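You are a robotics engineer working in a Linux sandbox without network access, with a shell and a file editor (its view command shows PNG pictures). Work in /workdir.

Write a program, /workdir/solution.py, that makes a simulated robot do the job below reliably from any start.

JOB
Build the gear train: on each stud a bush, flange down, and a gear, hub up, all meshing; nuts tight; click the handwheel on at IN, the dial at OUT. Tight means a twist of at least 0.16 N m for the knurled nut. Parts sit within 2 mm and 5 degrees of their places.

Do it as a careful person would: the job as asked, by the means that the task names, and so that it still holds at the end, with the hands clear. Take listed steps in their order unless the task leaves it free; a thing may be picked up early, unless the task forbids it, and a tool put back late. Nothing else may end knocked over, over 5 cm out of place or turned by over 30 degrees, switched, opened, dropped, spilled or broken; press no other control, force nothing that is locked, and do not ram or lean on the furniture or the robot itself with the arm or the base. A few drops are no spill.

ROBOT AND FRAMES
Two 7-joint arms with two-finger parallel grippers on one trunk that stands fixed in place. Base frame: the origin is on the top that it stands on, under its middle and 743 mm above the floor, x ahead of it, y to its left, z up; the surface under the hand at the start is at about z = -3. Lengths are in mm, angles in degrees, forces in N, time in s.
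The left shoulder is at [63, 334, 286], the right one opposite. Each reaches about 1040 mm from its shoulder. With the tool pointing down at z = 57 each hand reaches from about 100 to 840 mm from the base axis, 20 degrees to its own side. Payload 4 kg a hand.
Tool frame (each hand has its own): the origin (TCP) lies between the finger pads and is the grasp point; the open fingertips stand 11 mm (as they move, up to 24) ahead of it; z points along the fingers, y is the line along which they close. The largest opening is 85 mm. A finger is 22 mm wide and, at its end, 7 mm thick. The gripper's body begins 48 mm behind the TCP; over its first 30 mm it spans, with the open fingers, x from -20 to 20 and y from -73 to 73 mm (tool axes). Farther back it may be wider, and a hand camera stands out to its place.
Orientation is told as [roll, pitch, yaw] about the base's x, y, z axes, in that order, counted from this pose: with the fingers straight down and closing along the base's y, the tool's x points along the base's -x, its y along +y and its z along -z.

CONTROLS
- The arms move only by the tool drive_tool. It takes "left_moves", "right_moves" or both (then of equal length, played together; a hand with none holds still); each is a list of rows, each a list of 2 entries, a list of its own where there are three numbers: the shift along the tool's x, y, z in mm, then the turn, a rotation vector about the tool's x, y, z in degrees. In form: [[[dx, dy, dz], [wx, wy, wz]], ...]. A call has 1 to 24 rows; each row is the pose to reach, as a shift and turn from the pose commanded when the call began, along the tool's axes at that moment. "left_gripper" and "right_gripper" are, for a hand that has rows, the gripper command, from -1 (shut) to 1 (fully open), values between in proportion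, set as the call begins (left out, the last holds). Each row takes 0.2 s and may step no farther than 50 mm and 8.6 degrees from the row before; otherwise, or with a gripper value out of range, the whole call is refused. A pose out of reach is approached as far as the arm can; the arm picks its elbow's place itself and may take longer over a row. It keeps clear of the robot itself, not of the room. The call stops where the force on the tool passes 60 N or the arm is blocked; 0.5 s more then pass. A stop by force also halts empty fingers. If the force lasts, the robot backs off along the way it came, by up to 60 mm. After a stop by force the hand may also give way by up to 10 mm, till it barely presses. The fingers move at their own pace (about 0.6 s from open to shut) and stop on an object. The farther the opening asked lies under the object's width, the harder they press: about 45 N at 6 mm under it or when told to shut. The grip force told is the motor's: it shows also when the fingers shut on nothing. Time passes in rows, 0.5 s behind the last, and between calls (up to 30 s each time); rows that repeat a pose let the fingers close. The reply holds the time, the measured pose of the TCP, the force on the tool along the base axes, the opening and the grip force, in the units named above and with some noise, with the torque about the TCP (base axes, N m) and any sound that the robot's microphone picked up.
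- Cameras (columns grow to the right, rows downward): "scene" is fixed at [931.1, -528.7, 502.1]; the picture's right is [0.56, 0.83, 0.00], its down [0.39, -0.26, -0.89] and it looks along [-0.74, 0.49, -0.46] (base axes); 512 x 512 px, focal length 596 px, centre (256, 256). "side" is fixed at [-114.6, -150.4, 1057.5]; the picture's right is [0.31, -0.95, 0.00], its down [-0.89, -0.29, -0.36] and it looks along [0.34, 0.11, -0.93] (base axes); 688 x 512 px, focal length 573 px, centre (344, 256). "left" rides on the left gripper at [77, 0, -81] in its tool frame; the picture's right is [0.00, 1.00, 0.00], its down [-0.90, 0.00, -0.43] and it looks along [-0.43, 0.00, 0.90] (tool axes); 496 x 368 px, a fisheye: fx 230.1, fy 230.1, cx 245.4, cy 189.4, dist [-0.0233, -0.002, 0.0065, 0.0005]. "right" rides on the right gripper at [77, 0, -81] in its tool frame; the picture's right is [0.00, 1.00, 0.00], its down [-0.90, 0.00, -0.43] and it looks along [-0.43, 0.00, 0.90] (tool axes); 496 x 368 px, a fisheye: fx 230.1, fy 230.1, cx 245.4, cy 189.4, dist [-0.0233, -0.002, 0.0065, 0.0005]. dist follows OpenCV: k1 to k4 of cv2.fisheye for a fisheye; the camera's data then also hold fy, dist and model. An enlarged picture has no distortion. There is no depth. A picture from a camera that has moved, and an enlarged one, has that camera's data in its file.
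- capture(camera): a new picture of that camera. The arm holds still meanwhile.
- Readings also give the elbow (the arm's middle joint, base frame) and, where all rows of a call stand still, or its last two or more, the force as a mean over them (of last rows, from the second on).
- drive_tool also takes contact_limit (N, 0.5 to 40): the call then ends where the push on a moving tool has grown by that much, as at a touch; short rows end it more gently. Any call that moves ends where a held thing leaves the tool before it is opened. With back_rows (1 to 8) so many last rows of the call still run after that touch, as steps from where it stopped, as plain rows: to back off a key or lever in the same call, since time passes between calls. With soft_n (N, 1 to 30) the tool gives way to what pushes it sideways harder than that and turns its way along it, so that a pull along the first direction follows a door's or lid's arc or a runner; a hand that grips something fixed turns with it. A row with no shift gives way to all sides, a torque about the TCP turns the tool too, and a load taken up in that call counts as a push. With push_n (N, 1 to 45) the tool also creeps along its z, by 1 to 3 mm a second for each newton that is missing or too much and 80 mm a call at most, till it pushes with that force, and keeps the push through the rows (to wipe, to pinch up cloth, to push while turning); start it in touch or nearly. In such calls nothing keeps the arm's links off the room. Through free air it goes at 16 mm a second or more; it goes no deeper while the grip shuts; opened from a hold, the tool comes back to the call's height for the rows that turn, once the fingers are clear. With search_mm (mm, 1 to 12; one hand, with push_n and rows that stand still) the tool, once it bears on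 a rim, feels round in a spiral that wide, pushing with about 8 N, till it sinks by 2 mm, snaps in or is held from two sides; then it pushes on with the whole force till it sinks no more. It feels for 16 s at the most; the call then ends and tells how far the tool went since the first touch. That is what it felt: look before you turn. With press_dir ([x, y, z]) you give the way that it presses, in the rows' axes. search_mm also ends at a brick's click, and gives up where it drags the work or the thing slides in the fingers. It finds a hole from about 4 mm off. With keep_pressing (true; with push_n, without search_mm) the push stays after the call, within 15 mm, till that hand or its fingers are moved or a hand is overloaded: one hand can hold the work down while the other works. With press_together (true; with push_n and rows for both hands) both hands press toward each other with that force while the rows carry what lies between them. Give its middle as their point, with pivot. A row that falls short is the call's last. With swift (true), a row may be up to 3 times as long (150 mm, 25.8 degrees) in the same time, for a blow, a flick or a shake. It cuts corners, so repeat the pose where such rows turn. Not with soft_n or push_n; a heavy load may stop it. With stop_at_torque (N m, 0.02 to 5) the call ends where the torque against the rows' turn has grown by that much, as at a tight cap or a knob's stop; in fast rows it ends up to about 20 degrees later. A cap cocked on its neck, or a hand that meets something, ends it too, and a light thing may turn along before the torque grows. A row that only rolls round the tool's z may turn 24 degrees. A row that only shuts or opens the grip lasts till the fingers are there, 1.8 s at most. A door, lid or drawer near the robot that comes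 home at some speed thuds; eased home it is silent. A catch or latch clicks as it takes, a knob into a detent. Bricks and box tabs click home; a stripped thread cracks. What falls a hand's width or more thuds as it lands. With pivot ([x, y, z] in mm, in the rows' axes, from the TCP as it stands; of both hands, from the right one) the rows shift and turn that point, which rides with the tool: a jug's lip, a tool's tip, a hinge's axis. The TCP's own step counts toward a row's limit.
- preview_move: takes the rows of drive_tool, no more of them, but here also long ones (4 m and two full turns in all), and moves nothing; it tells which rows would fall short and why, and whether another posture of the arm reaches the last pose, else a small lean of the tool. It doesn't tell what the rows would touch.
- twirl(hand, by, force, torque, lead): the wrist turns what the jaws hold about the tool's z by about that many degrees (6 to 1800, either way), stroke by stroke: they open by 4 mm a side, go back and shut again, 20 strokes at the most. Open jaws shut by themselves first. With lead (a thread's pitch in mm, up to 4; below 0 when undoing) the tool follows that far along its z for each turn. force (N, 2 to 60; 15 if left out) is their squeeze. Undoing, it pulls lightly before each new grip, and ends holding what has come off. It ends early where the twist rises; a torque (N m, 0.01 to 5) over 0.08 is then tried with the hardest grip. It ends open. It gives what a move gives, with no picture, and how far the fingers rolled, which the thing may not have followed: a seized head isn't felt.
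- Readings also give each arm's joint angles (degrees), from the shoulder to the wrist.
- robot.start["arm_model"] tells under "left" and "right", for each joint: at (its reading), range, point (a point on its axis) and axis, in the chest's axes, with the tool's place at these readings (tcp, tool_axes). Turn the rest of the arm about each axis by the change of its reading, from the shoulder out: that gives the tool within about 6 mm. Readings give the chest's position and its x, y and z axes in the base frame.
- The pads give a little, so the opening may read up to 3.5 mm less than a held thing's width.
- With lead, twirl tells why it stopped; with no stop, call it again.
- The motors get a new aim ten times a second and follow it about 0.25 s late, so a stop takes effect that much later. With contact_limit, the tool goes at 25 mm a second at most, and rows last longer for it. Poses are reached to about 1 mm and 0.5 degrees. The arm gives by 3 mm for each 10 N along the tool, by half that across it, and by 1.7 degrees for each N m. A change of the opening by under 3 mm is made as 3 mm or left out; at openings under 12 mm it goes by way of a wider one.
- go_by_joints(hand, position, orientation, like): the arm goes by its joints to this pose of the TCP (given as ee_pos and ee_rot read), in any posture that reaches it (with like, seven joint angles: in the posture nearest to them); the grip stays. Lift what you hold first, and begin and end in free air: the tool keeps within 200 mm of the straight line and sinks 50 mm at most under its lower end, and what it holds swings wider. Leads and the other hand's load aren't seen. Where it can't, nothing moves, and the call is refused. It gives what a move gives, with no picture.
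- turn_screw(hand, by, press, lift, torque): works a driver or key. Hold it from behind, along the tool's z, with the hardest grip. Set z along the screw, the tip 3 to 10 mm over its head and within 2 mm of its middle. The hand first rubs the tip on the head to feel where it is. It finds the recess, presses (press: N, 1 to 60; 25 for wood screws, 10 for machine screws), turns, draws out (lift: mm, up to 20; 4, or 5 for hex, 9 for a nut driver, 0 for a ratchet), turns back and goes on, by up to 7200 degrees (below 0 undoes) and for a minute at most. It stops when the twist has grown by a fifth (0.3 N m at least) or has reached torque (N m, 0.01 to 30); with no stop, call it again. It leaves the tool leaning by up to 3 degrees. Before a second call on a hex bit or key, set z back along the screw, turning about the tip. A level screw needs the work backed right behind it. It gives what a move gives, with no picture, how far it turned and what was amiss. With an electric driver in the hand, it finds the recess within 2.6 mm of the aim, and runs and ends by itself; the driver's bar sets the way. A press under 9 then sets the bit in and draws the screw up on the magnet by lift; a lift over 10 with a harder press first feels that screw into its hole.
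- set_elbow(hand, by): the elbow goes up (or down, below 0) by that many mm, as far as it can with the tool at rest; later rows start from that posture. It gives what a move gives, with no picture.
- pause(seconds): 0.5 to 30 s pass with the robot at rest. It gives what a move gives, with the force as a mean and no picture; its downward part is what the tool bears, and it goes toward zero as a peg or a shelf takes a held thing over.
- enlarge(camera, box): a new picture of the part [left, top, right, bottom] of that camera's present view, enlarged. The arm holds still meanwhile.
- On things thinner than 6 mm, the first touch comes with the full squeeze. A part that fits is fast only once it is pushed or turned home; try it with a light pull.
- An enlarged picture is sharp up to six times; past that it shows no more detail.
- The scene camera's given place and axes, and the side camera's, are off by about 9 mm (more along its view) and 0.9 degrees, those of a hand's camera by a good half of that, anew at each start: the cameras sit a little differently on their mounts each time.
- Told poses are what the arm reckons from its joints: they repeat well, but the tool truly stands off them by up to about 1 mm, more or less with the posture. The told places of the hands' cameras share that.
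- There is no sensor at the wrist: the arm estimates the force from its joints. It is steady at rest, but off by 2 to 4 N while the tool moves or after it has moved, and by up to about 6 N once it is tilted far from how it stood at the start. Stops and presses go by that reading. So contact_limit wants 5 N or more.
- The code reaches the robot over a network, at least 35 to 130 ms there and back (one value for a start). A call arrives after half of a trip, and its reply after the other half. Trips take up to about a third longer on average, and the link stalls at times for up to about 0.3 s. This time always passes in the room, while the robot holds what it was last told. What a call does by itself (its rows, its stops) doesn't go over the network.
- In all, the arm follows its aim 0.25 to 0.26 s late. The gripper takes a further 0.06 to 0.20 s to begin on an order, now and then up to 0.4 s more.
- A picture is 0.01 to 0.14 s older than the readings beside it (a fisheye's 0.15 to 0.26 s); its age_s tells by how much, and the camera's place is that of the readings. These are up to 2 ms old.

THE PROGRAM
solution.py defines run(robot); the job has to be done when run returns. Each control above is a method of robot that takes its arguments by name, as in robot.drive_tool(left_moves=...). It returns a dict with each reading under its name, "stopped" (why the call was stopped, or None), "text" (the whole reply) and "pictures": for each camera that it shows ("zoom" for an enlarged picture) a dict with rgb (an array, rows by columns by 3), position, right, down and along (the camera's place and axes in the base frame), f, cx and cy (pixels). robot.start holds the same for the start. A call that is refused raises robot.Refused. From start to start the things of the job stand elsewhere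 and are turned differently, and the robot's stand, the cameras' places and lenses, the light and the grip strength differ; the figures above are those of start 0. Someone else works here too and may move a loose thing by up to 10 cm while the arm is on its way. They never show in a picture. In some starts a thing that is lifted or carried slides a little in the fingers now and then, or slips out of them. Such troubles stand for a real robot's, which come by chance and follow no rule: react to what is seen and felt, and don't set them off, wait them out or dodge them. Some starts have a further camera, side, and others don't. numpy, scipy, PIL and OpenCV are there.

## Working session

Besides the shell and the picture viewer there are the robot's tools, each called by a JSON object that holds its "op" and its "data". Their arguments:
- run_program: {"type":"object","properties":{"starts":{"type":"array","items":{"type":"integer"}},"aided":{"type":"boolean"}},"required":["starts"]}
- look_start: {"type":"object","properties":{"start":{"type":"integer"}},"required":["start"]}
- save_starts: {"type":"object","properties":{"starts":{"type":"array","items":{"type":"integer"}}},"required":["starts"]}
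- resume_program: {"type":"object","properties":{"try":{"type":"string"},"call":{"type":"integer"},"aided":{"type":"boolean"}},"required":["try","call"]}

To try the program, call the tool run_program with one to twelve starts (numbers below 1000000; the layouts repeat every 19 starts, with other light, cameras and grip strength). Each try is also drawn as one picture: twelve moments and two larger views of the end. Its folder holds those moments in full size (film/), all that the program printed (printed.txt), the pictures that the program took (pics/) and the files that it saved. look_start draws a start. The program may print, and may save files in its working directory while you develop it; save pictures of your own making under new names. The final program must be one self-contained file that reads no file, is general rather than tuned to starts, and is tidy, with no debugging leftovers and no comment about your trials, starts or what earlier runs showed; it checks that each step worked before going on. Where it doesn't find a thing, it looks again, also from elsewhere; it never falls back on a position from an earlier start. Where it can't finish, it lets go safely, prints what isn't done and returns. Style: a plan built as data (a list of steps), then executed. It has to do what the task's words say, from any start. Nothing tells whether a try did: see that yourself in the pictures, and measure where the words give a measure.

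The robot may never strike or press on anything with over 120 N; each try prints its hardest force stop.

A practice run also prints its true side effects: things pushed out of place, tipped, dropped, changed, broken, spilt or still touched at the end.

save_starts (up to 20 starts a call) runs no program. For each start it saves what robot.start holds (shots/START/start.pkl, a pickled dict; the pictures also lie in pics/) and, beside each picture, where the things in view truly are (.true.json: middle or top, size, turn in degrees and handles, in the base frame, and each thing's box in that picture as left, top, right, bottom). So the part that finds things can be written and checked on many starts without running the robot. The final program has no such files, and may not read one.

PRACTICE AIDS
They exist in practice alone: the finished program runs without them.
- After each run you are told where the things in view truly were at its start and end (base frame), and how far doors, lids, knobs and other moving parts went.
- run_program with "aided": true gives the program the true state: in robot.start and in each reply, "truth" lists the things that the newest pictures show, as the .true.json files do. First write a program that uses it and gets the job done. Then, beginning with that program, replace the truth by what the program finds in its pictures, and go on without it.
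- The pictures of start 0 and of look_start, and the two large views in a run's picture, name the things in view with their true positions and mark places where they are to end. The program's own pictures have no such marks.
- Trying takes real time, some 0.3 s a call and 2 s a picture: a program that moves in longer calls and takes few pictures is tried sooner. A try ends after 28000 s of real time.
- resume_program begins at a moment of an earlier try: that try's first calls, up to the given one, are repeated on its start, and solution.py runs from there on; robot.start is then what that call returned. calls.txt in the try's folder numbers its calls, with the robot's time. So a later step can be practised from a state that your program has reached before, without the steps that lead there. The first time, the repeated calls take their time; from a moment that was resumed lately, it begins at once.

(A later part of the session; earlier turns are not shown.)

{"op": "run_program", "data": {"starts": [1,2,5,6,9,11,12,13,14,15,16,17], "aided": true}}

```text
start 1: the program ran to its end; ended at 1690 s after 858 calls; force stops 0; side effects: none; picture: runs/016_start1/film.png
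truly, at the start (base frame, mm): gear bush middle [419.0, 220.0, 12.0], turned -63.0 degrees; smallest train gear middle [-113.0, 31.0, 10.0], turned -30.0 degrees; gear bush middle [430.0, 138.0, 12.0], turned -89.0 degrees; large train gear middle [39.0, -116.0, 10.0], turned 166.0 degrees; gear bush middle [639.0, -101.0, 12.0], turned -122.0 degrees; small train gear middle [521.0, -22.0, 10.0], turned -178.0 degrees; gear bush middle [60.0, 154.0, 12.0], turned 146.0 degrees; largest train gear middle [354.0, -166.0, 10.0], turned -47.0 degrees; gear bush middle [-108.0, -91.0, 12.0], turned -166.0 degrees; medium train gear middle [226.0, -168.0, 10.0], turned 13.0 degrees; knurled nut middle [348.0, 185.0, 8.0], turned -137.0 degrees; knurled nut middle [199.0, -101.0, 8.0], turned -145.0 degrees; knurled nut middle [118.0, -104.0, 8.0], turned -48.0 degrees; handwheel middle [461.0, -242.0, 21.0], turned 66.0 degrees; dial middle [87.0, -203.0, 10.0], turned -29.0 degrees
truly, at the end (base frame, mm): gear bush middle [326.0, -4.0, 36.0], turned -96.0 degrees; smallest train gear middle [366.0, 17.0, 37.0], turned -11.0 degrees; gear bush middle [365.0, 17.0, 36.0], turned -100.0 degrees; large train gear middle [327.0, -4.0, 37.0], turned -150.0 degrees; gear bush middle [239.0, -12.0, 36.0], turned -94.0 degrees; small train gear middle [283.0, 17.0, 37.0], turned 103.0 degrees; gear bush middle [283.0, 17.0, 36.0], turned 121.0 degrees; largest train gear middle [239.0, -13.0, 37.0], turned -48.0 degrees; gear bush middle [185.0, 6.0, 36.0], turned -105.0 degrees; medium train gear middle [185.0, 5.0, 37.0], turned 45.0 degrees; knurled nut middle [283.0, 17.0, 56.0], turned -161.0 degrees; knurled nut middle [326.0, -4.0, 56.0], turned -85.0 degrees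; knurled nut middle [239.0, -12.0, 56.0], turned -68.0 degrees; handwheel middle [366.0, 17.0, 64.0], turned 81.0 degrees; dial middle [185.0, 5.0, 52.0], turned -13.0 degrees
gear in mesh on stud 1: go_by_joints was refused: it found no way there; nothing moved
gear in mesh on stud 1: go_by_joints was refused: it found no way there; nothing moved
gear in mesh on stud 3: the small gear is not in the fingers any more
gear in mesh on stud 3: the small gear is not in the fingers any more
The gear train is built.

start 2: the program ran to its end; ended at 1588 s after 824 calls; force stops 0; side effects: none; picture: runs/016_start2/film.png
truly, at the start (base frame, mm): gear bush middle [53.0, 249.0, 6.0], turned -64.0 degrees; smallest train gear middle [362.0, -387.0, 5.0], turned 108.0 degrees; gear bush middle [259.0, 118.0, 6.0], turned -130.0 degrees; large train gear middle [426.0, -294.0, 5.0], turned 58.0 degrees; gear bush middle [123.0, -71.0, 6.0], turned -32.0 degrees; small train gear middle [3.0, -98.0, 5.0], turned 148.0 degrees; gear bush middle [222.0, -216.0, 6.0], turned 154.0 degrees; largest train gear middle [102.0, 117.0, 5.0], turned -150.0 degrees; gear bush middle [462.0, -227.0, 6.0], turned -48.0 degrees; medium train gear middle [565.0, -283.0, 5.0], turned 105.0 degrees; knurled nut middle [530.0, 32.0, 2.0], turned -51.0 degrees; knurled nut middle [373.0, 9.0, 2.0], turned -11.0 degrees; knurled nut middle [339.0, 114.0, 2.0], turned -112.0 degrees; handwheel middle [169.0, 221.0, 16.0], turned 30.0 degrees; dial middle [553.0, -54.0, 4.0], turned 41.0 degrees
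truly, at the end (base frame, mm): gear bush middle [368.0, -163.0, 30.0], turned 161.0 degrees; smallest train gear middle [230.0, -47.0, 32.0], turned -174.0 degrees; gear bush middle [289.0, -104.0, 30.0], turned -165.0 degrees; large train gear middle [273.0, -58.0, 32.0], turned 136.0 degrees; gear bush middle [342.0, -113.0, 30.0], turned -64.0 degrees; small train gear middle [290.0, -105.0, 32.0], turned -171.0 degrees; gear bush middle [230.0, -48.0, 30.0], turned 172.0 degrees; largest train gear middle [342.0, -113.0, 32.0], turned 134.0 degrees; gear bush middle [273.0, -59.0, 30.0], turned -152.0 degrees; medium train gear middle [368.0, -163.0, 32.0], turned 61.0 degrees; knurled nut middle [341.0, -113.0, 51.0], turned -62.0 degrees; knurled nut middle [273.0, -59.0, 51.0], turned -25.0 degrees; knurled nut middle [290.0, -104.0, 51.0], turned 163.0 degrees; handwheel middle [230.0, -47.0, 58.0], turned 15.0 degrees; dial middle [368.0, -163.0, 46.0], turned 41.0 degrees
bush on stud 2: the bush does not sit right in the fingers
bush on stud 2: the bush is not where it was
The gear train is built.

start 5: the program ran to its end; ended at 2305 s after 2174 calls; force stops 0; side effects: none; picture: runs/016_start5/film.png
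truly, at the start (base frame, mm): gear bush middle [378.0, 593.0, 6.0], turned -12.0 degrees; smallest train gear middle [104.0, 96.0, 5.0], turned 112.0 degrees; gear bush middle [465.0, 354.0, 6.0], turned 32.0 degrees; large train gear middle [97.0, -127.0, 5.0], turned -48.0 degrees; gear bush middle [508.0, 432.0, 6.0], turned 143.0 degrees; small train gear middle [193.0, 500.0, 5.0], turned 133.0 degrees; gear bush middle [17.0, 91.0, 6.0], turned 45.0 degrees; largest train gear middle [201.0, 400.0, 5.0], turned 106.0 degrees; gear bush middle [405.0, -96.0, 6.0], turned 165.0 degrees; medium train gear middle [343.0, -121.0, 5.0], turned 12.0 degrees; knurled nut middle [355.0, 528.0, 2.0], turned 124.0 degrees; knurled nut middle [405.0, -39.0, 2.0], turned 94.0 degrees; knurled nut middle [469.0, 190.0, 2.0], turned 16.0 degrees; handwheel middle [394.0, 447.0, 16.0], turned -38.0 degrees; dial middle [152.0, -256.0, 4.0], turned 74.0 degrees; pen pot middle [563.0, 715.0, 43.0], turned -89.0 degrees
truly, at the end (base frame, mm): gear bush middle [265.0, 135.0, 30.0], turned -102.0 degrees; smallest train gear middle [104.0, 96.0, 5.0], turned 112.0 degrees; gear bush middle [263.0, 222.0, 30.0], turned 31.0 degrees; large train gear middle [97.0, -127.0, 5.0], turned -48.0 degrees; gear bush middle [239.0, 180.0, 30.0], turned 67.0 degrees; small train gear middle [193.0, 500.0, 5.0], turned 133.0 degrees; gear bush middle [243.0, 262.0, 30.0], turned 30.0 degrees; largest train gear middle [201.0, 400.0, 5.0], turned 106.0 degrees; gear bush middle [235.0, 142.0, 27.0], turned 86.0 degrees; medium train gear middle [343.0, -121.0, 5.0], turned 12.0 degrees; knurled nut middle [355.0, 528.0, 2.0], turned 124.0 degrees; knurled nut middle [405.0, -39.0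, 2.0], turned 94.0 degrees; knurled nut middle [469.0, 190.0, 2.0], turned 16.0 degrees; handwheel middle [394.0, 447.0, 16.0], turned -38.0 degrees; dial middle [152.0, -256.0, 4.0], turned 74.0 degrees; calculator middle [553.0, -345.0, 4.0], turned -99.0 degrees
bush on stud 1: the bush does not sit right in the fingers
bush on stud 1: the bush is not where it was
bush on stud 3: the bush is not in the fingers any more
bush on stud 5: no bush is to be seen
bush on stud 5: no bush is to be seen
bush on stud 5: no bush is to be seen
bush on stud 5: no bush is to be seen
bush on stud 5: no bush is to be seen
bush on stud 5: no bush is to be seen
bush on stud 5: no bush is to be seen
bush on stud 5: no bush is to be seen
Not done: bush on stud 5; gear in mesh on stud 1; gear in mesh on stud 2; gear in mesh on stud 3; gear in mesh on stud 4; gear in mesh on stud 5; nut tight on stud 2; nut tight on stud 3; nut tight on stud 4; handwheel clicked on at IN; dial clicked on at OUT

start 6: the program ran to its end; ended at 1848 s after 1781 calls; force stops 0; side effects: none; picture: runs/016_start6/film.png
truly, at the start (base frame, mm): gear bush middle [634.0, 179.0, 3.0], turned -135.0 degrees; smallest train gear middle [172.0, -31.0, 1.0], turned -80.0 degrees; gear bush middle [569.0, -96.0, 3.0], turned -139.0 degrees; large train gear middle [214.0, -173.0, 1.0], turned 166.0 degrees; gear bush middle [219.0, -97.0, 3.0], turned 111.0 degrees; small train gear middle [721.0, 88.0, 1.0], turned 159.0 degrees; gear bush middle [274.0, 109.0, 3.0], turned -48.0 degrees; largest train gear middle [695.0, -241.0, 1.0], turned 89.0 degrees; gear bush middle [-2.0, -148.0, 3.0], turned -5.0 degrees; medium train gear middle [304.0, -151.0, 1.0], turned -158.0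 degrees; knurled nut middle [363.0, 127.0, -1.0], turned -90.0 degrees; knurled nut middle [688.0, -86.0, -1.0], turned 166.0 degrees; knurled nut middle [90.0, -65.0, -1.0], turned 132.0 degrees; handwheel middle [420.0, 186.0, 12.0], turned -113.0 degrees; dial middle [200.0, -310.0, 1.0], turned -79.0 degrees
truly, at the end (base frame, mm): gear bush middle [359.0, -6.0, 27.0], turned -158.0 degrees; smallest train gear middle [172.0, -31.0, 1.0], turned -80.0 degrees; gear bush middle [445.0, 7.0, 27.0], turned 176.0 degrees; large train gear middle [214.0, -173.0, 1.0], turned 166.0 degrees; gear bush middle [401.0, 26.0, 27.0], turned 149.0 degrees; small train gear middle [721.0, 88.0, 1.0], turned 159.0 degrees; gear bush middle [483.0, 31.0, 27.0], turned -77.0 degrees; largest train gear middle [695.0, -241.0, 1.0], turned 89.0 degrees; gear bush middle [404.0, 2.0, 27.0], turned -59.0 degrees; medium train gear middle [304.0, -151.0, 1.0], turned -158.0 degrees; knurled nut middle [363.0, 127.0, -1.0], turned -90.0 degrees; knurled nut middle [688.0, -86.0, -1.0], turned 166.0 degrees; knurled nut middle [90.0, -65.0, -1.0], turned 132.0 degrees; handwheel middle [420.0, 186.0, 12.0], turned -113.0 degrees; dial middle [200.0, -310.0, 1.0], turned -79.0 degrees
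bush on stud 2: the bush is not in the fingers any more
bush on stud 2: stopped (left hand): the held thing left the tool; the commanded pose is now the measured one
bush on stud 5: the bush is not in the fingers any more
bush on stud 5: no bush is to be seen
bush on stud 5: go_by_joints was refused: it found no way there; nothing moved
bush on stud 5: no bush is to be seen
bush on stud 5: no bush is to be seen
bush on stud 5: no bush is to be seen
bush on stud 5: no bush is to be seen
bush on stud 5: go_by_joints was refused: it found no way there; nothing moved
Not done: bush on stud 5; gear in mesh on stud 1; gear in mesh on stud 2; gear in mesh on stud 3; gear in mesh on stud 4; gear in mesh on stud 5; nut tight on stud 2; nut tight on stud 3; nut tight on stud 4; handwheel clicked on at IN; dial clicked on at OUT

start 9: the program ran to its end; ended at 2061 s after 1345 calls; force stops 1, the hardest at 71 N; side effects: none; picture: runs/016_start9/film.png
truly, at the start (base frame, mm): gear bush middle [36.0, -202.0, 8.0], turned 55.0 degrees; smallest train gear middle [208.0, -239.0, 6.0], turned 176.0 degrees; gear bush middle [466.0, 73.0, 8.0], turned 19.0 degrees; large train gear middle [323.0, -410.0, 6.0], turned 60.0 degrees; gear bush middle [502.0, -222.0, 8.0], turned 150.0 degrees; small train gear middle [132.0, -180.0, 6.0], turned 129.0 degrees; gear bush middle [607.0, -241.0, 8.0], turned 75.0 degrees; largest train gear middle [196.0, 161.0, 6.0], turned 0.0 degrees; gear bush middle [316.0, -264.0, 8.0], turned 96.0 degrees; medium train gear middle [451.0, -326.0, 6.0], turned -146.0 degrees; knurled nut middle [420.0, -6.0, 4.0], turned 20.0 degrees; knurled nut middle [142.0, -16.0, 4.0], turned 137.0 degrees; knurled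 nut middle [457.0, -124.0, 4.0], turned 170.0 degrees; handwheel middle [2.0, 212.0, 17.0], turned 55.0 degrees; dial middle [510.0, -70.0, 6.0], turned -112.0 degrees
truly, at the end (base frame, mm): gear bush middle [349.0, -145.0, 32.0], turned 55.0 degrees; smallest train gear middle [247.0, -66.0, 33.0], turned 152.0 degrees; gear bush middle [298.0, -130.0, 32.0], turned 30.0 degrees; large train gear middle [288.0, -83.0, 33.0], turned 116.0 degrees; gear bush middle [288.0, -83.0, 32.0], turned -167.0 degrees; small train gear middle [299.0, -130.0, 33.0], turned -160.0 degrees; gear bush middle [369.0, -198.0, 32.0], turned 87.0 degrees; largest train gear middle [349.0, -145.0, 33.0], turned -56.0 degrees; gear bush middle [247.0, -66.0, 32.0], turned 111.0 degrees; medium train gear middle [369.0, -198.0, 33.0], turned -123.0 degrees; knurled nut middle [288.0, -83.0, 52.0], turned -3.0 degrees; knurled nut middle [349.0, -146.0, 52.0], turned 124.0 degrees; knurled nut middle [299.0, -130.0, 52.0], turned 47.0 degrees; handwheel middle [2.0, 212.0, 17.0], turned 55.0 degrees; dial middle [510.0, -70.0, 6.0], turned -112.0 degrees; pen pot middle [178.0, 484.0, 45.0], turned -47.0 degrees
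bush on stud 1: the bush is not home yet
gear in mesh on stud 1: the smallest gear is not home yet
gear in mesh on stud 1: the smallest gear is not home yet
gear in mesh on stud 1: the smallest gear is not home yet
gear in mesh on stud 1: the smallest gear is not home yet
gear in mesh on stud 1: the smallest gear is not home yet
nut tight on stud 2: the nut is not in the fingers any more
handwheel clicked on at IN: the handwheel is not where it was
handwheel clicked on at IN: the handwheel is not where it was
handwheel clicked on at IN: the handwheel is not where it was
handwheel clicked on at IN: the handwheel is not where it was
handwheel clicked on at IN: the handwheel is not where it was
handwheel clicked on at IN: the handwheel is not where it was
handwheel clicked on at IN: the handwheel is not where it was
handwheel clicked on at IN: the handwheel is not where it was
Not done: handwheel clicked on at IN; dial clicked on at OUT

start 11: the program ran to its end; ended at 1462 s after 823 calls; force stops 0; side effects: none; picture: runs/016_start11/film.png
truly, at the start (base frame, mm): gear bush middle [224.0, -59.0, 9.0], turned -66.0 degrees; smallest train gear middle [546.0, -139.0, 7.0], turned -15.0 degrees; gear bush middle [227.0, 184.0, 9.0], turned -107.0 degrees; large train gear middle [446.0, -190.0, 7.0], turned -127.0 degrees; gear bush middle [371.0, 120.0, 9.0], turned -35.0 degrees; small train gear middle [105.0, -16.0, 7.0], turned 109.0 degrees; gear bush middle [642.0, -208.0, 9.0], turned 97.0 degrees; largest train gear middle [43.0, -112.0, 7.0], turned 112.0 degrees; gear bush middle [395.0, -88.0, 9.0], turned 13.0 degrees; medium train gear middle [588.0, 292.0, 7.0], turned -116.0 degrees; knurled nut middle [88.0, 81.0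, 5.0], turned 170.0 degrees; knurled nut middle [518.0, 143.0, 5.0], turned 175.0 degrees; knurled nut middle [571.0, 99.0, 5.0], turned -146.0 degrees; handwheel middle [94.0, 180.0, 18.0], turned -85.0 degrees; dial middle [629.0, 107.0, 7.0], turned 166.0 degrees
truly, at the end (base frame, mm): gear bush middle [388.0, 1.0, 33.0], turned -47.0 degrees; smallest train gear middle [306.0, 8.0, 34.0], turned 37.0 degrees; gear bush middle [434.0, 27.0, 33.0], turned -137.0 degrees; large train gear middle [346.0, 26.0, 34.0], turned -92.0 degrees; gear bush middle [346.0, 25.0, 33.0], turned -34.0 degrees; small train gear middle [388.0, 0.0, 34.0], turned -63.0 degrees; gear bush middle [486.0, 5.0, 33.0], turned 130.0 degrees; largest train gear middle [434.0, 27.0, 34.0], turned 174.0 degrees; gear bush middle [306.0, 7.0, 33.0], turned 21.0 degrees; medium train gear middle [486.0, 5.0, 34.0], turned 144.0 degrees; knurled nut middle [434.0, 27.0, 53.0], turned 112.0 degrees; knurled nut middle [346.0, 25.0, 53.0], turned 145.0 degrees; knurled nut middle [388.0, 1.0, 53.0], turned -173.0 degrees; handwheel middle [306.0, 8.0, 60.0], turned -115.0 degrees; dial middle [486.0, 5.0, 49.0], turned -175.0 degrees
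gear in mesh on stud 3: the small gear is not in the fingers any more
The gear train is built.

start 12: the program ran to its end; ended at 1671 s after 897 calls; force stops 0; side effects: none; picture: runs/016_start12/film.png
truly, at the start (base frame, mm): gear bush middle [44.0, 194.0, 3.0], turned -7.0 degrees; smallest train gear middle [430.0, -460.0, 1.0], turned 78.0 degrees; gear bush middle [120.0, 165.0, 3.0], turned -120.0 degrees; large train gear middle [452.0, -347.0, 1.0], turned 128.0 degrees; gear bush middle [227.0, 150.0, 3.0], turned -165.0 degrees; small train gear middle [103.0, 93.0, 1.0], turned -147.0 degrees; gear bush middle [555.0, -287.0, 3.0], turned -178.0 degrees; largest train gear middle [256.0, 270.0, 1.0], turned 116.0 degrees; gear bush middle [595.0, -85.0, 3.0], turned -147.0 degrees; medium train gear middle [415.0, -36.0, 1.0], turned 123.0 degrees; knurled nut middle [248.0, 67.0, -2.0], turned -66.0 degrees; knurled nut middle [92.0, -71.0, -2.0], turned 80.0 degrees; knurled nut middle [496.0, -256.0, -2.0], turned 103.0 degrees; handwheel middle [12.0, -167.0, 12.0], turned -33.0 degrees; dial middle [514.0, -98.0, 0.0], turned -140.0 degrees
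truly, at the end (base frame, mm): gear bush middle [349.0, -198.0, 27.0], turned -66.0 degrees; smallest train gear middle [227.0, -65.0, 28.0], turned -165.0 degrees; gear bush middle [329.0, -145.0, 27.0], turned 165.0 degrees; large train gear middle [269.0, -82.0, 28.0], turned -165.0 degrees; gear bush middle [227.0, -65.0, 27.0], turned -167.0 degrees; small train gear middle [279.0, -130.0, 28.0], turned 107.0 degrees; gear bush middle [269.0, -82.0, 27.0], turned -116.0 degrees; largest train gear middle [329.0, -145.0, 28.0], turned 92.0 degrees; gear bush middle [279.0, -130.0, 27.0], turned -105.0 degrees; medium train gear middle [349.0, -198.0, 28.0], turned 114.0 degrees; knurled nut middle [268.0, -82.0, 47.0], turned -77.0 degrees; knurled nut middle [279.0, -130.0, 47.0], turned 40.0 degrees; knurled nut middle [329.0, -146.0, 47.0], turned 129.0 degrees; handwheel middle [12.0, -167.0, 12.0], turned -33.0 degrees; dial middle [514.0, -98.0, 0.0], turned -140.0 degrees
handwheel clicked on at IN: the handwheel is not where it was
handwheel clicked on at IN: go_by_joints was refused: it found no way there; nothing moved
handwheel clicked on at IN: the handwheel is not where it was
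handwheel clicked on at IN: the handwheel is not where it was
handwheel clicked on at IN: the handwheel is not where it was
handwheel clicked on at IN: the handwheel is not where it was
handwheel clicked on at IN: the handwheel is not where it was
handwheel clicked on at IN: the handwheel is not where it was
Not done: handwheel clicked on at IN; dial clicked on at OUT

start 13: the program ran to its end; ended at 1325 s after 685 calls; force stops 0; side effects: none; picture: runs/016_start13/film.png
truly, at the start (base frame, mm): gear bush middle [458.0, 228.0, 7.0], turned -97.0 degrees; smallest train gear middle [200.0, 63.0, 5.0], turned 79.0 degrees; gear bush middle [254.0, 324.0, 7.0], turned 165.0 degrees; large train gear middle [461.0, -100.0, 5.0], turned -155.0 degrees; gear bush middle [396.0, 531.0, 7.0], turned -73.0 degrees; small train gear middle [240.0, 171.0, 5.0], turned -65.0 degrees; gear bush middle [580.0, -164.0, 7.0], turned -78.0 degrees; largest train gear middle [372.0, 399.0, 5.0], turned 173.0 degrees; gear bush middle [287.0, -153.0, 7.0], turned -9.0 degrees; medium train gear middle [134.0, -135.0, 5.0], turned 134.0 degrees; knurled nut middle [335.0, 469.0, 3.0], turned -19.0 degrees; knurled nut middle [566.0, 155.0, 3.0], turned -132.0 degrees; knurled nut middle [275.0, -49.0, 3.0], turned -108.0 degrees; handwheel middle [587.0, 404.0, 16.0], turned 162.0 degrees; dial middle [516.0, 52.0, 5.0], turned 87.0 degrees; calculator middle [667.0, -366.0, 5.0], turned -98.0 degrees
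truly, at the end (base frame, mm): gear bush middle [343.0, 234.0, 31.0], turned -103.0 degrees; smallest train gear middle [343.0, 234.0, 32.0], turned 77.0 degrees; gear bush middle [363.0, 194.0, 31.0], turned 149.0 degrees; large train gear middle [363.0, 194.0, 32.0], turned -138.0 degrees; gear bush middle [348.0, 53.0, 31.0], turned -152.0 degrees; small train gear middle [340.0, 152.0, 32.0], turned 10.0 degrees; gear bush middle [367.0, 107.0, 31.0], turned -49.0 degrees; largest train gear middle [368.0, 106.0, 32.0], turned 130.0 degrees; gear bush middle [340.0, 151.0, 31.0], turned 52.0 degrees; medium train gear middle [348.0, 53.0, 32.0], turned -152.0 degrees; knurled nut middle [368.0, 107.0, 51.0], turned -91.0 degrees; knurled nut middle [340.0, 151.0, 51.0], turned -147.0 degrees; knurled nut middle [363.0, 194.0, 51.0], turned -79.0 degrees; handwheel middle [343.0, 234.0, 59.0], turned 132.0 degrees; dial middle [348.0, 53.0, 47.0], turned 71.0 degrees; calculator middle [667.0, -366.0, 5.0], turned -98.0 degrees
The gear train is built.

start 14: the program ran to its end; ended at 1399 s after 719 calls; force stops 0; side effects: none; picture: runs/016_start14/film.png
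truly, at the start (base frame, mm): gear bush middle [83.0, 192.0, 8.0], turned -73.0 degrees; smallest train gear middle [308.0, -234.0, 6.0], turned -137.0 degrees; gear bush middle [523.0, 291.0, 8.0], turned -124.0 degrees; large train gear middle [152.0, -64.0, 6.0], turned 41.0 degrees; gear bush middle [304.0, 461.0, 8.0], turned 39.0 degrees; small train gear middle [516.0, 193.0, 6.0], turned -79.0 degrees; gear bush middle [545.0, -137.0, 8.0], turned 89.0 degrees; largest train gear middle [383.0, 425.0, 6.0], turned -4.0 degrees; gear bush middle [382.0, -116.0, 8.0], turned -76.0 degrees; medium train gear middle [557.0, -44.0, 6.0], turned -98.0 degrees; knurled nut middle [486.0, -123.0, 4.0], turned 119.0 degrees; knurled nut middle [437.0, -74.0, 4.0], turned 79.0 degrees; knurled nut middle [368.0, -54.0, 4.0], turned 17.0 degrees; handwheel middle [185.0, 369.0, 17.0], turned -17.0 degrees; dial middle [268.0, -151.0, 6.0], turned 29.0 degrees; calculator middle [629.0, -377.0, 6.0], turned -97.0 degrees
truly, at the end (base frame, mm): gear bush middle [293.0, 216.0, 32.0], turned -81.0 degrees; smallest train gear middle [293.0, 216.0, 33.0], turned -161.0 degrees; gear bush middle [292.0, 134.0, 32.0], turned -142.0 degrees; large train gear middle [314.0, 177.0, 33.0], turned 77.0 degrees; gear bush middle [321.0, 90.0, 32.0], turned -45.0 degrees; small train gear middle [293.0, 133.0, 33.0], turned -180.0 degrees; gear bush middle [302.0, 36.0, 32.0], turned 111.0 degrees; largest train gear middle [321.0, 90.0, 34.0], turned -76.0 degrees; gear bush middle [314.0, 177.0, 32.0], turned -55.0 degrees; medium train gear middle [303.0, 37.0, 33.0], turned -100.0 degrees; knurled nut middle [321.0, 90.0, 52.0], turned 117.0 degrees; knurled nut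 middle [292.0, 134.0, 52.0], turned 155.0 degrees; knurled nut middle [314.0, 177.0, 52.0], turned 18.0 degrees; handwheel middle [293.0, 216.0, 59.0], turned 12.0 degrees; dial middle [303.0, 37.0, 48.0], turned 44.0 degrees; calculator middle [629.0, -377.0, 6.0], turned -97.0 degrees
The gear train is built.

start 15: the program ran to its end; ended at 1425 s after 764 calls; force stops 0; side effects: none; picture: runs/016_start15/film.png
truly, at the start (base frame, mm): gear bush middle [498.0, 223.0, 6.0], turned 64.0 degrees; smallest train gear middle [188.0, -55.0, 5.0], turned -35.0 degrees; gear bush middle [603.0, 207.0, 6.0], turned -67.0 degrees; large train gear middle [198.0, -168.0, 5.0], turned 81.0 degrees; gear bush middle [461.0, 285.0, 6.0], turned -31.0 degrees; small train gear middle [564.0, 431.0, 5.0], turned 0.0 degrees; gear bush middle [234.0, 73.0, 6.0], turned 144.0 degrees; largest train gear middle [321.0, 494.0, 5.0], turned 130.0 degrees; gear bush middle [261.0, -252.0, 6.0], turned 19.0 degrees; medium train gear middle [453.0, -95.0, 5.0], turned 50.0 degrees; knurled nut middle [464.0, -27.0, 2.0], turned 140.0 degrees; knurled nut middle [243.0, 123.0, 2.0], turned -157.0 degrees; knurled nut middle [195.0, 160.0, 2.0], turned 57.0 degrees; handwheel middle [140.0, 257.0, 16.0], turned 140.0 degrees; dial middle [161.0, -249.0, 4.0], turned 77.0 degrees
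truly, at the end (base frame, mm): gear bush middle [366.0, 146.0, 30.0], turned 51.0 degrees; smallest train gear middle [350.0, 187.0, 32.0], turned 23.0 degrees; gear bush middle [362.0, 58.0, 30.0], turned -98.0 degrees; large train gear middle [366.0, 146.0, 32.0], turned 141.0 degrees; gear bush middle [338.0, 106.0, 30.0], turned -61.0 degrees; small train gear middle [339.0, 105.0, 32.0], turned -55.0 degrees; gear bush middle [350.0, 187.0, 30.0], turned 112.0 degrees; largest train gear middle [362.0, 58.0, 32.0], turned 60.0 degrees; gear bush middle [336.0, 8.0, 30.0], turned 32.0 degrees; medium train gear middle [336.0, 7.0, 32.0], turned 46.0 degrees; knurled nut middle [361.0, 58.0, 51.0], turned 143.0 degrees; knurled nut middle [366.0, 145.0, 51.0], turned -94.0 degrees; knurled nut middle [338.0, 105.0, 51.0], turned -19.0 degrees; handwheel middle [350.0, 187.0, 58.0], turned 110.0 degrees; dial middle [336.0, 7.0, 46.0], turned 122.0 degrees
bush on stud 1: the bush is not where it was
dial clicked on at OUT: go_by_joints was refused: it found no way there; nothing moved
The gear train is built.

start 16: the program ran to its end; ended at 1958 s after 1096 calls; force stops 0; side effects: none; picture: runs/016_start16/film.png
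truly, at the start (base frame, mm): gear bush middle [465.0, 362.0, 5.0], turned -46.0 degrees; smallest train gear middle [162.0, 170.0, 4.0], turned -141.0 degrees; gear bush middle [126.0, 228.0, 5.0], turned 178.0 degrees; large train gear middle [556.0, 98.0, 4.0], turned -7.0 degrees; gear bush middle [456.0, 309.0, 5.0], turned 130.0 degrees; small train gear middle [368.0, 435.0, 4.0], turned -14.0 degrees; gear bush middle [309.0, -109.0, 5.0], turned 63.0 degrees; largest train gear middle [157.0, 451.0, 4.0], turned 9.0 degrees; gear bush middle [231.0, -57.0, 5.0], turned 147.0 degrees; medium train gear middle [234.0, -202.0, 4.0], turned -103.0 degrees; knurled nut middle [332.0, -15.0, 1.0], turned -14.0 degrees; knurled nut middle [169.0, 264.0, 1.0], turned -154.0 degrees; knurled nut middle [500.0, 274.0, 1.0], turned 176.0 degrees; handwheel middle [550.0, 421.0, 15.0], turned -100.0 degrees; dial middle [220.0, 101.0, 3.0], turned 13.0 degrees
truly, at the end (base frame, mm): 
measure the studs with the right hand: the studs were not seen well enough
handwheel clicked on at IN: the handwheel is not where it was
dial clicked on at OUT: the dial is not in the fingers any more
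dial clicked on at OUT: the dial is not where it was
dial clicked on at OUT: the dial is not where it was
dial clicked on at OUT: go_by_joints was refused: it found no way there; nothing moved
dial clicked on at OUT: the dial is not where it was
dial clicked on at OUT: go_by_joints was refused: it found no way there; nothing moved
dial clicked on at OUT: the dial is not where it was
dial clicked on at OUT: the dial is not where it was
Not done: dial clicked on at OUT

start 17: the program ran to its end; ended at 1575 s after 927 calls; force stops 0; side effects: none; picture: runs/016_start17/film.png
truly, at the start (base frame, mm): gear bush middle [513.0, 101.0, 10.0], turned -91.0 degrees; smallest train gear middle [383.0, -194.0, 8.0], turned -130.0 degrees; gear bush middle [598.0, 222.0, 10.0], turned 140.0 degrees; large train gear middle [231.0, -206.0, 8.0], turned 45.0 degrees; gear bush middle [440.0, 472.0, 10.0], turned -137.0 degrees; small train gear middle [602.0, 89.0, 8.0], turned 59.0 degrees; gear bush middle [276.0, -132.0, 10.0], turned 109.0 degrees; largest train gear middle [481.0, 345.0, 8.0], turned -50.0 degrees; gear bush middle [93.0, 192.0, 10.0], turned -85.0 degrees; medium train gear middle [169.0, 229.0, 8.0], turned -2.0 degrees; knurled nut middle [471.0, 142.0, 6.0], turned -14.0 degrees; knurled nut middle [562.0, 300.0, 6.0], turned -47.0 degrees; knurled nut middle [313.0, -43.0, 6.0], turned 117.0 degrees; handwheel middle [715.0, 302.0, 19.0], turned 67.0 degrees; dial middle [520.0, -38.0, 8.0], turned 16.0 degrees; calculator middle [238.0, -422.0, 8.0], turned -142.0 degrees
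truly, at the end (base frame, mm): gear bush middle [421.0, 234.0, 34.0], turned -74.0 degrees; smallest train gear middle [422.0, 234.0, 35.0], turned -70.0 degrees; gear bush middle [409.0, 192.0, 34.0], turned 124.0 degrees; large train gear middle [409.0, 192.0, 35.0], turned 83.0 degrees; gear bush middle [301.0, 101.0, 34.0], turned 147.0 degrees; small train gear middle [363.0, 177.0, 35.0], turned 9.0 degrees; gear bush middle [352.0, 126.0, 34.0], turned 123.0 degrees; largest train gear middle [352.0, 126.0, 35.0], turned -99.0 degrees; gear bush middle [362.0, 177.0, 34.0], turned -111.0 degrees; medium train gear middle [301.0, 101.0, 35.0], turned 80.0 degrees; knurled nut middle [408.0, 192.0, 54.0], turned 62.0 degrees; knurled nut middle [351.0, 126.0, 54.0], turned -103.0 degrees; knurled nut middle [362.0, 177.0, 54.0], turned 104.0 degrees; handwheel middle [422.0, 234.0, 61.0], turned 82.0 degrees; dial middle [301.0, 101.0, 50.0], turned 16.0 degrees; parts bin middle [-23.0, -725.0, 60.0], turned -44.0 degrees
gear in mesh on stud 5: go_by_joints was refused: it found no way there; nothing moved
gear in mesh on stud 5: the medium gear is not where it was
handwheel clicked on at IN: the handwheel is not where it was
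handwheel clicked on at IN: the handwheel is not where it was
handwheel clicked on at IN: the handwheel is not where it was
The gear train is built.
```

```bash
cd /workdir; cat v/dry_a.txt | uniq -c | grep -v "1 layout"; grep -H -E "TILTED|dropped at|left the tool|real time" runs/016_start*/log.txt | sed -E "s/ +/ /g; s/runs.016_//; s/.log.txt//" | cut -c1-200
```

```text
start1:[459 685s] drive_tool {'stopped': 'stopped in row 3 (left hand): the held thing left the tool (M)'}
start1:[459 685s] dropped at [522.68 -23.3 55.85] [-244.31 46.3 56.19]
start1:[485 711s] drive_tool {'stopped': 'stopped in row 3 (left hand): the held thing left the tool (M)', 'heard': 'thud'}
start1:[485 711s] dropped at [523.26 -24.05 120.05] [-244.84 47.09 120.39]
start1:[858 1690s] real time 2046.01
start11:[433 497s] drive_tool {'stopped': 'stopped in row 3 (left hand): the held thing left the tool (M)'}
start11:[433 497s] dropped at [120.02 -15.71 50.61] [-275.98 -24.71 53.79]
start11:[823 1462s] real time 1844.33
start12:[897 1671s] real time 1968.38
start13:[685 1325s] real time 1618.79
start14:[719 1399s] real time 1755.45
start15:[764 1425s] real time 1708.46
start16:[843 1604s] drive_tool {'stopped': 'stopped in row 3 (right hand): the held thing left the tool (M)', 'heard': 'thud'}
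start16:[843 1604s] dropped at [220.05 101.19 116.7 ] [ 92.19 -123.81 123.77]
start16:[1096 1958s] real time 2233.45
start17:[927 1575s] real time 1979.23
start2:[824 1588s] real time 1903.31
start5:[257 312s] go_by_joints {'stopped': 'stopped (right hand): the held thing left the tool (M)', 'heard': 'thud', 'stopped (right hand)': 'the held thing left the tool (M)'}
start5:[257 312s] dropped at [240.3 178.22 111.81] [ -6.35 -7.59 117.9 ]
start5:[260 322s] TILTED gear bush [235.0, 142.0, 27.0] 99
start5:[2174 2296s] real time 2953.25
start6:[203 213s] drive_tool {'stopped': 'stopped in row 3 (left hand): the held thing left the tool (M)', 'heard': 'thud'}
start6:[203 213s] dropped at [218.35 -96.44 110.44] [186.26 91.95 120.1 ]
start6:[204 214s] go_by_joints {'stopped': 'stopped (left hand): the held thing left the tool (M)', 'stopped (left hand)': 'the held thing left the tool (M)'}
start6:[204 214s] TROUBLE bush on stud 2 stopped (left hand): the held thing left the tool; the commanded pose is now the measured one
start6:[312 345s] go_by_joints {'stopped': 'stopped (left hand): the held thing left the tool (M)', 'heard': 'thud', 'stopped (left hand)': 'the held thing left the tool (M)'}
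start6:[312 345s] dropped at [293.18 -4.19 109.64] [101.46 8.76 119.3 ]
start6:[1781 1848s] real time 2640.49
start9:[701 863s] drive_tool {'stopped': 'stopped in row 3 (right hand): the held thing left the tool (M)', 'stops so far': '1, the hardest at 71 N'}
start9:[701 863s] dropped at [ 455.23 -122.71 52.2 ] [ 92.3 111.14 56. ]
start9:[705 870s] TILTED knurled nut [497.0, -113.0, 4.0] 180
start9:[781 1109s] TILTED knurled nut [298.0, -129.0, 78.0] 180
start9:[817 1319s] TILTED knurled nut [299.0, -130.0, 52.0] 180
start9:[1345 2060s] real time 2561.99
```

```bash
cd /workdir && awk '/===== handw/{p=1} p' runs/016_start12/log.txt | sed -E "s/ +/ /g" | cut -c1-160 | head -14;  awk '/===== handw/{p=1} p' runs/016_start9/log.txt | sed -E "s/ +/ /g" | cut -c1-160 | grep -A1 take | head -9; awk '/===== handw/{p=1} p' runs/016_start17/log.txt | sed -E "s/ +/ /g" | cut -c1-160 | grep -A1 take | head -12; awk '/===== dial/{p=1} p' runs/016_start16/log.txt | sed -E "s/ +/ /g" | cut -c1-160 | head -22
```

```text
[638 1304s] ===== handwheel clicked on at IN
[644 1321s] take handwheel left [ 13.22 -168.19 -9.51] lean 0.0 43.77
[647 1323s] recognise handwheel [ 11.6 -167.4 -9.51] [0.25 0.17 0.2 0.5 0.27] 0.38
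[647 1323s] TROUBLE handwheel clicked on at IN the handwheel is not where it was
[648 1325s] ===== handwheel clicked on at IN
[653 1331s] recognise handwheel [ 12.22 -167.04 -9.52] [0.45 0.22 0.37 0.94 0.48] 0.52
[654 1331s] recognise nut [ 316.79 -423.58 -9.51] [0.18 0.25 0.26 0.15 0.19] 0.24
[655 1331s] recognise small gear [ 311.71 -421.03 -9.51] [0.21 0.28 0.28 0.17 0.2 ] 0.25
[656 1331s] recognise handwheel [-82.34 26.97 -9.51] [0.11 0.12 0.1 0.15 0.13] 0.11
[657 1331s] recognise nut [140.46 175.17 -9.51] [0.18 0.21 0.24 0.13 0.17] 0.3
[658 1331s] recognise handwheel [76.16 8.11 -9.51] [0.19 0.15 0.15 0.2 0.15] 0.09
[663 1340s] recognise large gear [ 400.02 -104.81 -9.51] [0.11 0.14 0.08 0.07 0.07] 0.1
[664 1340s] recognise smallest gear [ 496.99 -378.33 -9.51] [0.21 0.25 0.24 0.17 0.19] 0.15
[665 1340s] recognise smallest gear [ 498.2 -379.11 -9.51] [0.22 0.27 0.26 0.15 0.21] 0.17
[879 1569s] take handwheel right [ 2.45 207.96 -3.8 ] lean 0.0 67.51
[880 1570s] drive_tool {'stops so far': '1, the hardest at 71 N'}
--
[952 1648s] take handwheel right [ 1.6 211.09 -3.8 ] lean 0.0 68.78
[953 1649s] drive_tool {'stops so far': '1, the hardest at 71 N'}
--
[1026 1734s] take handwheel right [ 0.34 212.58 -3.8 ] lean 0.0 77.8
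[1027 1735s] drive_tool {'stops so far': '1, the hardest at 71 N'}
--
[699 1376s] take handwheel left [715.98 301.4 -2.41] lean 0.0 58.32
[702 1379s] recognise handwheel [714.88 302.3 -2.41] [0.17 0.15 0.14 0.6 0.28] 0.4
--
[758 1427s] take handwheel left [714.71 302.17 -2.41] lean 0.0 43.99
[761 1430s] recognise handwheel [714.9 302.45 -2.41] [0.14 0.17 0.13 0.55 0.26] 0.35
--
[807 1466s] take handwheel left [714.64 302.09 -2.41] lean 0.0 58.79
[810 1469s] recognise handwheel [714.72 302.27 -2.41] [0.33 0.21 0.27 0.62 0.31] 0.42
--
[873 1514s] take handwheel left [715.15 301.99 -2.41] lean 0.0 59.47
[876 1516s] recognise handwheel [714.68 302.19 -2.42] [0.27 0.22 0.37 0.69 0.29] 0.45
--
[828 1575s] ===== dial clicked on at OUT
[833 1592s] take dial right [220.44 101.68 -7.07] lean 0.0 54.72
[836 1594s] recognise dial [220.47 101.67 -7.08] [0.28 0.28 0.25 0.38 0.84] 0.72
[841 1601s] gripped 43.1 [ 0.54 -0.12 26.39] [ 0.1 -0.31 26.4 ] 0.69 true [('dial', ([-0.96, 0.73, 26.3 ]), 0, 13.0)]
[843 1604s] drive_tool {'stopped': 'stopped in row 3 (right hand): the held thing left the tool (M)', 'heard': 'thud'}
[843 1604s] TROUBLE dial clicked on at OUT the dial is not in the fingers any more
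[843 1604s] dropped at [220.05 101.19 116.7 ] [ 92.19 -123.81 123.77]
[843 1604s] ===== dial clicked on at OUT
[847 1609s] recognise dial [140.21 153.98 -7.07] [0.39 0.77 0.51 0.43 0.82] 0.34
[848 1609s] recognise large gear [43.35 19.63 -7.07] [0.15 0.17 0.14 0.13 0.12] 0.14
[849 1609s] recognise handwheel [24.25 25.81 -7.07] [0.12 0.18 0.15 0.21 0.21] 0.18
[850 1609s] recognise nut [ 109.16 -291.06 -7.07] [0.2 0.23 0.25 0.17 0.2 ] 0.29
[851 1609s] recognise bush [66.31 6.12 -7.07] [0.14 0.14 0.09 0.14 0.13] 0.15
[852 1609s] recognise nut [ -6.32 112.5 -7.07] [0.2 0.26 0.27 0.15 0.19] 0.19
[853 1609s] recognise handwheel [73.31 24.68 -7.07] [0.08 0.12 0.09 0.14 0.12] 0.09
[854 1609s] recognise large gear [ 109.94 -276.45 -7.07] [0.18 0.25 0.21 0.12 0.17] 0.22
[862 1629s] recognise handwheel [45.4 6.71 -7.07] [0.2 0.2 0.16 0.22 0.18] 0.17
[863 1629s] recognise bush [ 141.46 -201.06 -7.07] [0.31 0.17 0.21 0.1 0.1 ] 0.24
[864 1629s] recognise dial [32.46 22.2 -7.07] [0.22 0.18 0.16 0.24 0.26] 0.19
[865 1629s] recognise handwheel [45.23 1.56 -7.07] [0.11 0.17 0.1 0.21 0.17] 0.13
[866 1629s] recognise bush [ 497.12 -104.45 -7.07] [0.25 0.17 0.24 0.08 0.08] 0.23
[867 1629s] recognise largest gear [78.06 21.35 -7.07] [0.12 0.17 0.13 0.11 0.1 ] 0.26
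```

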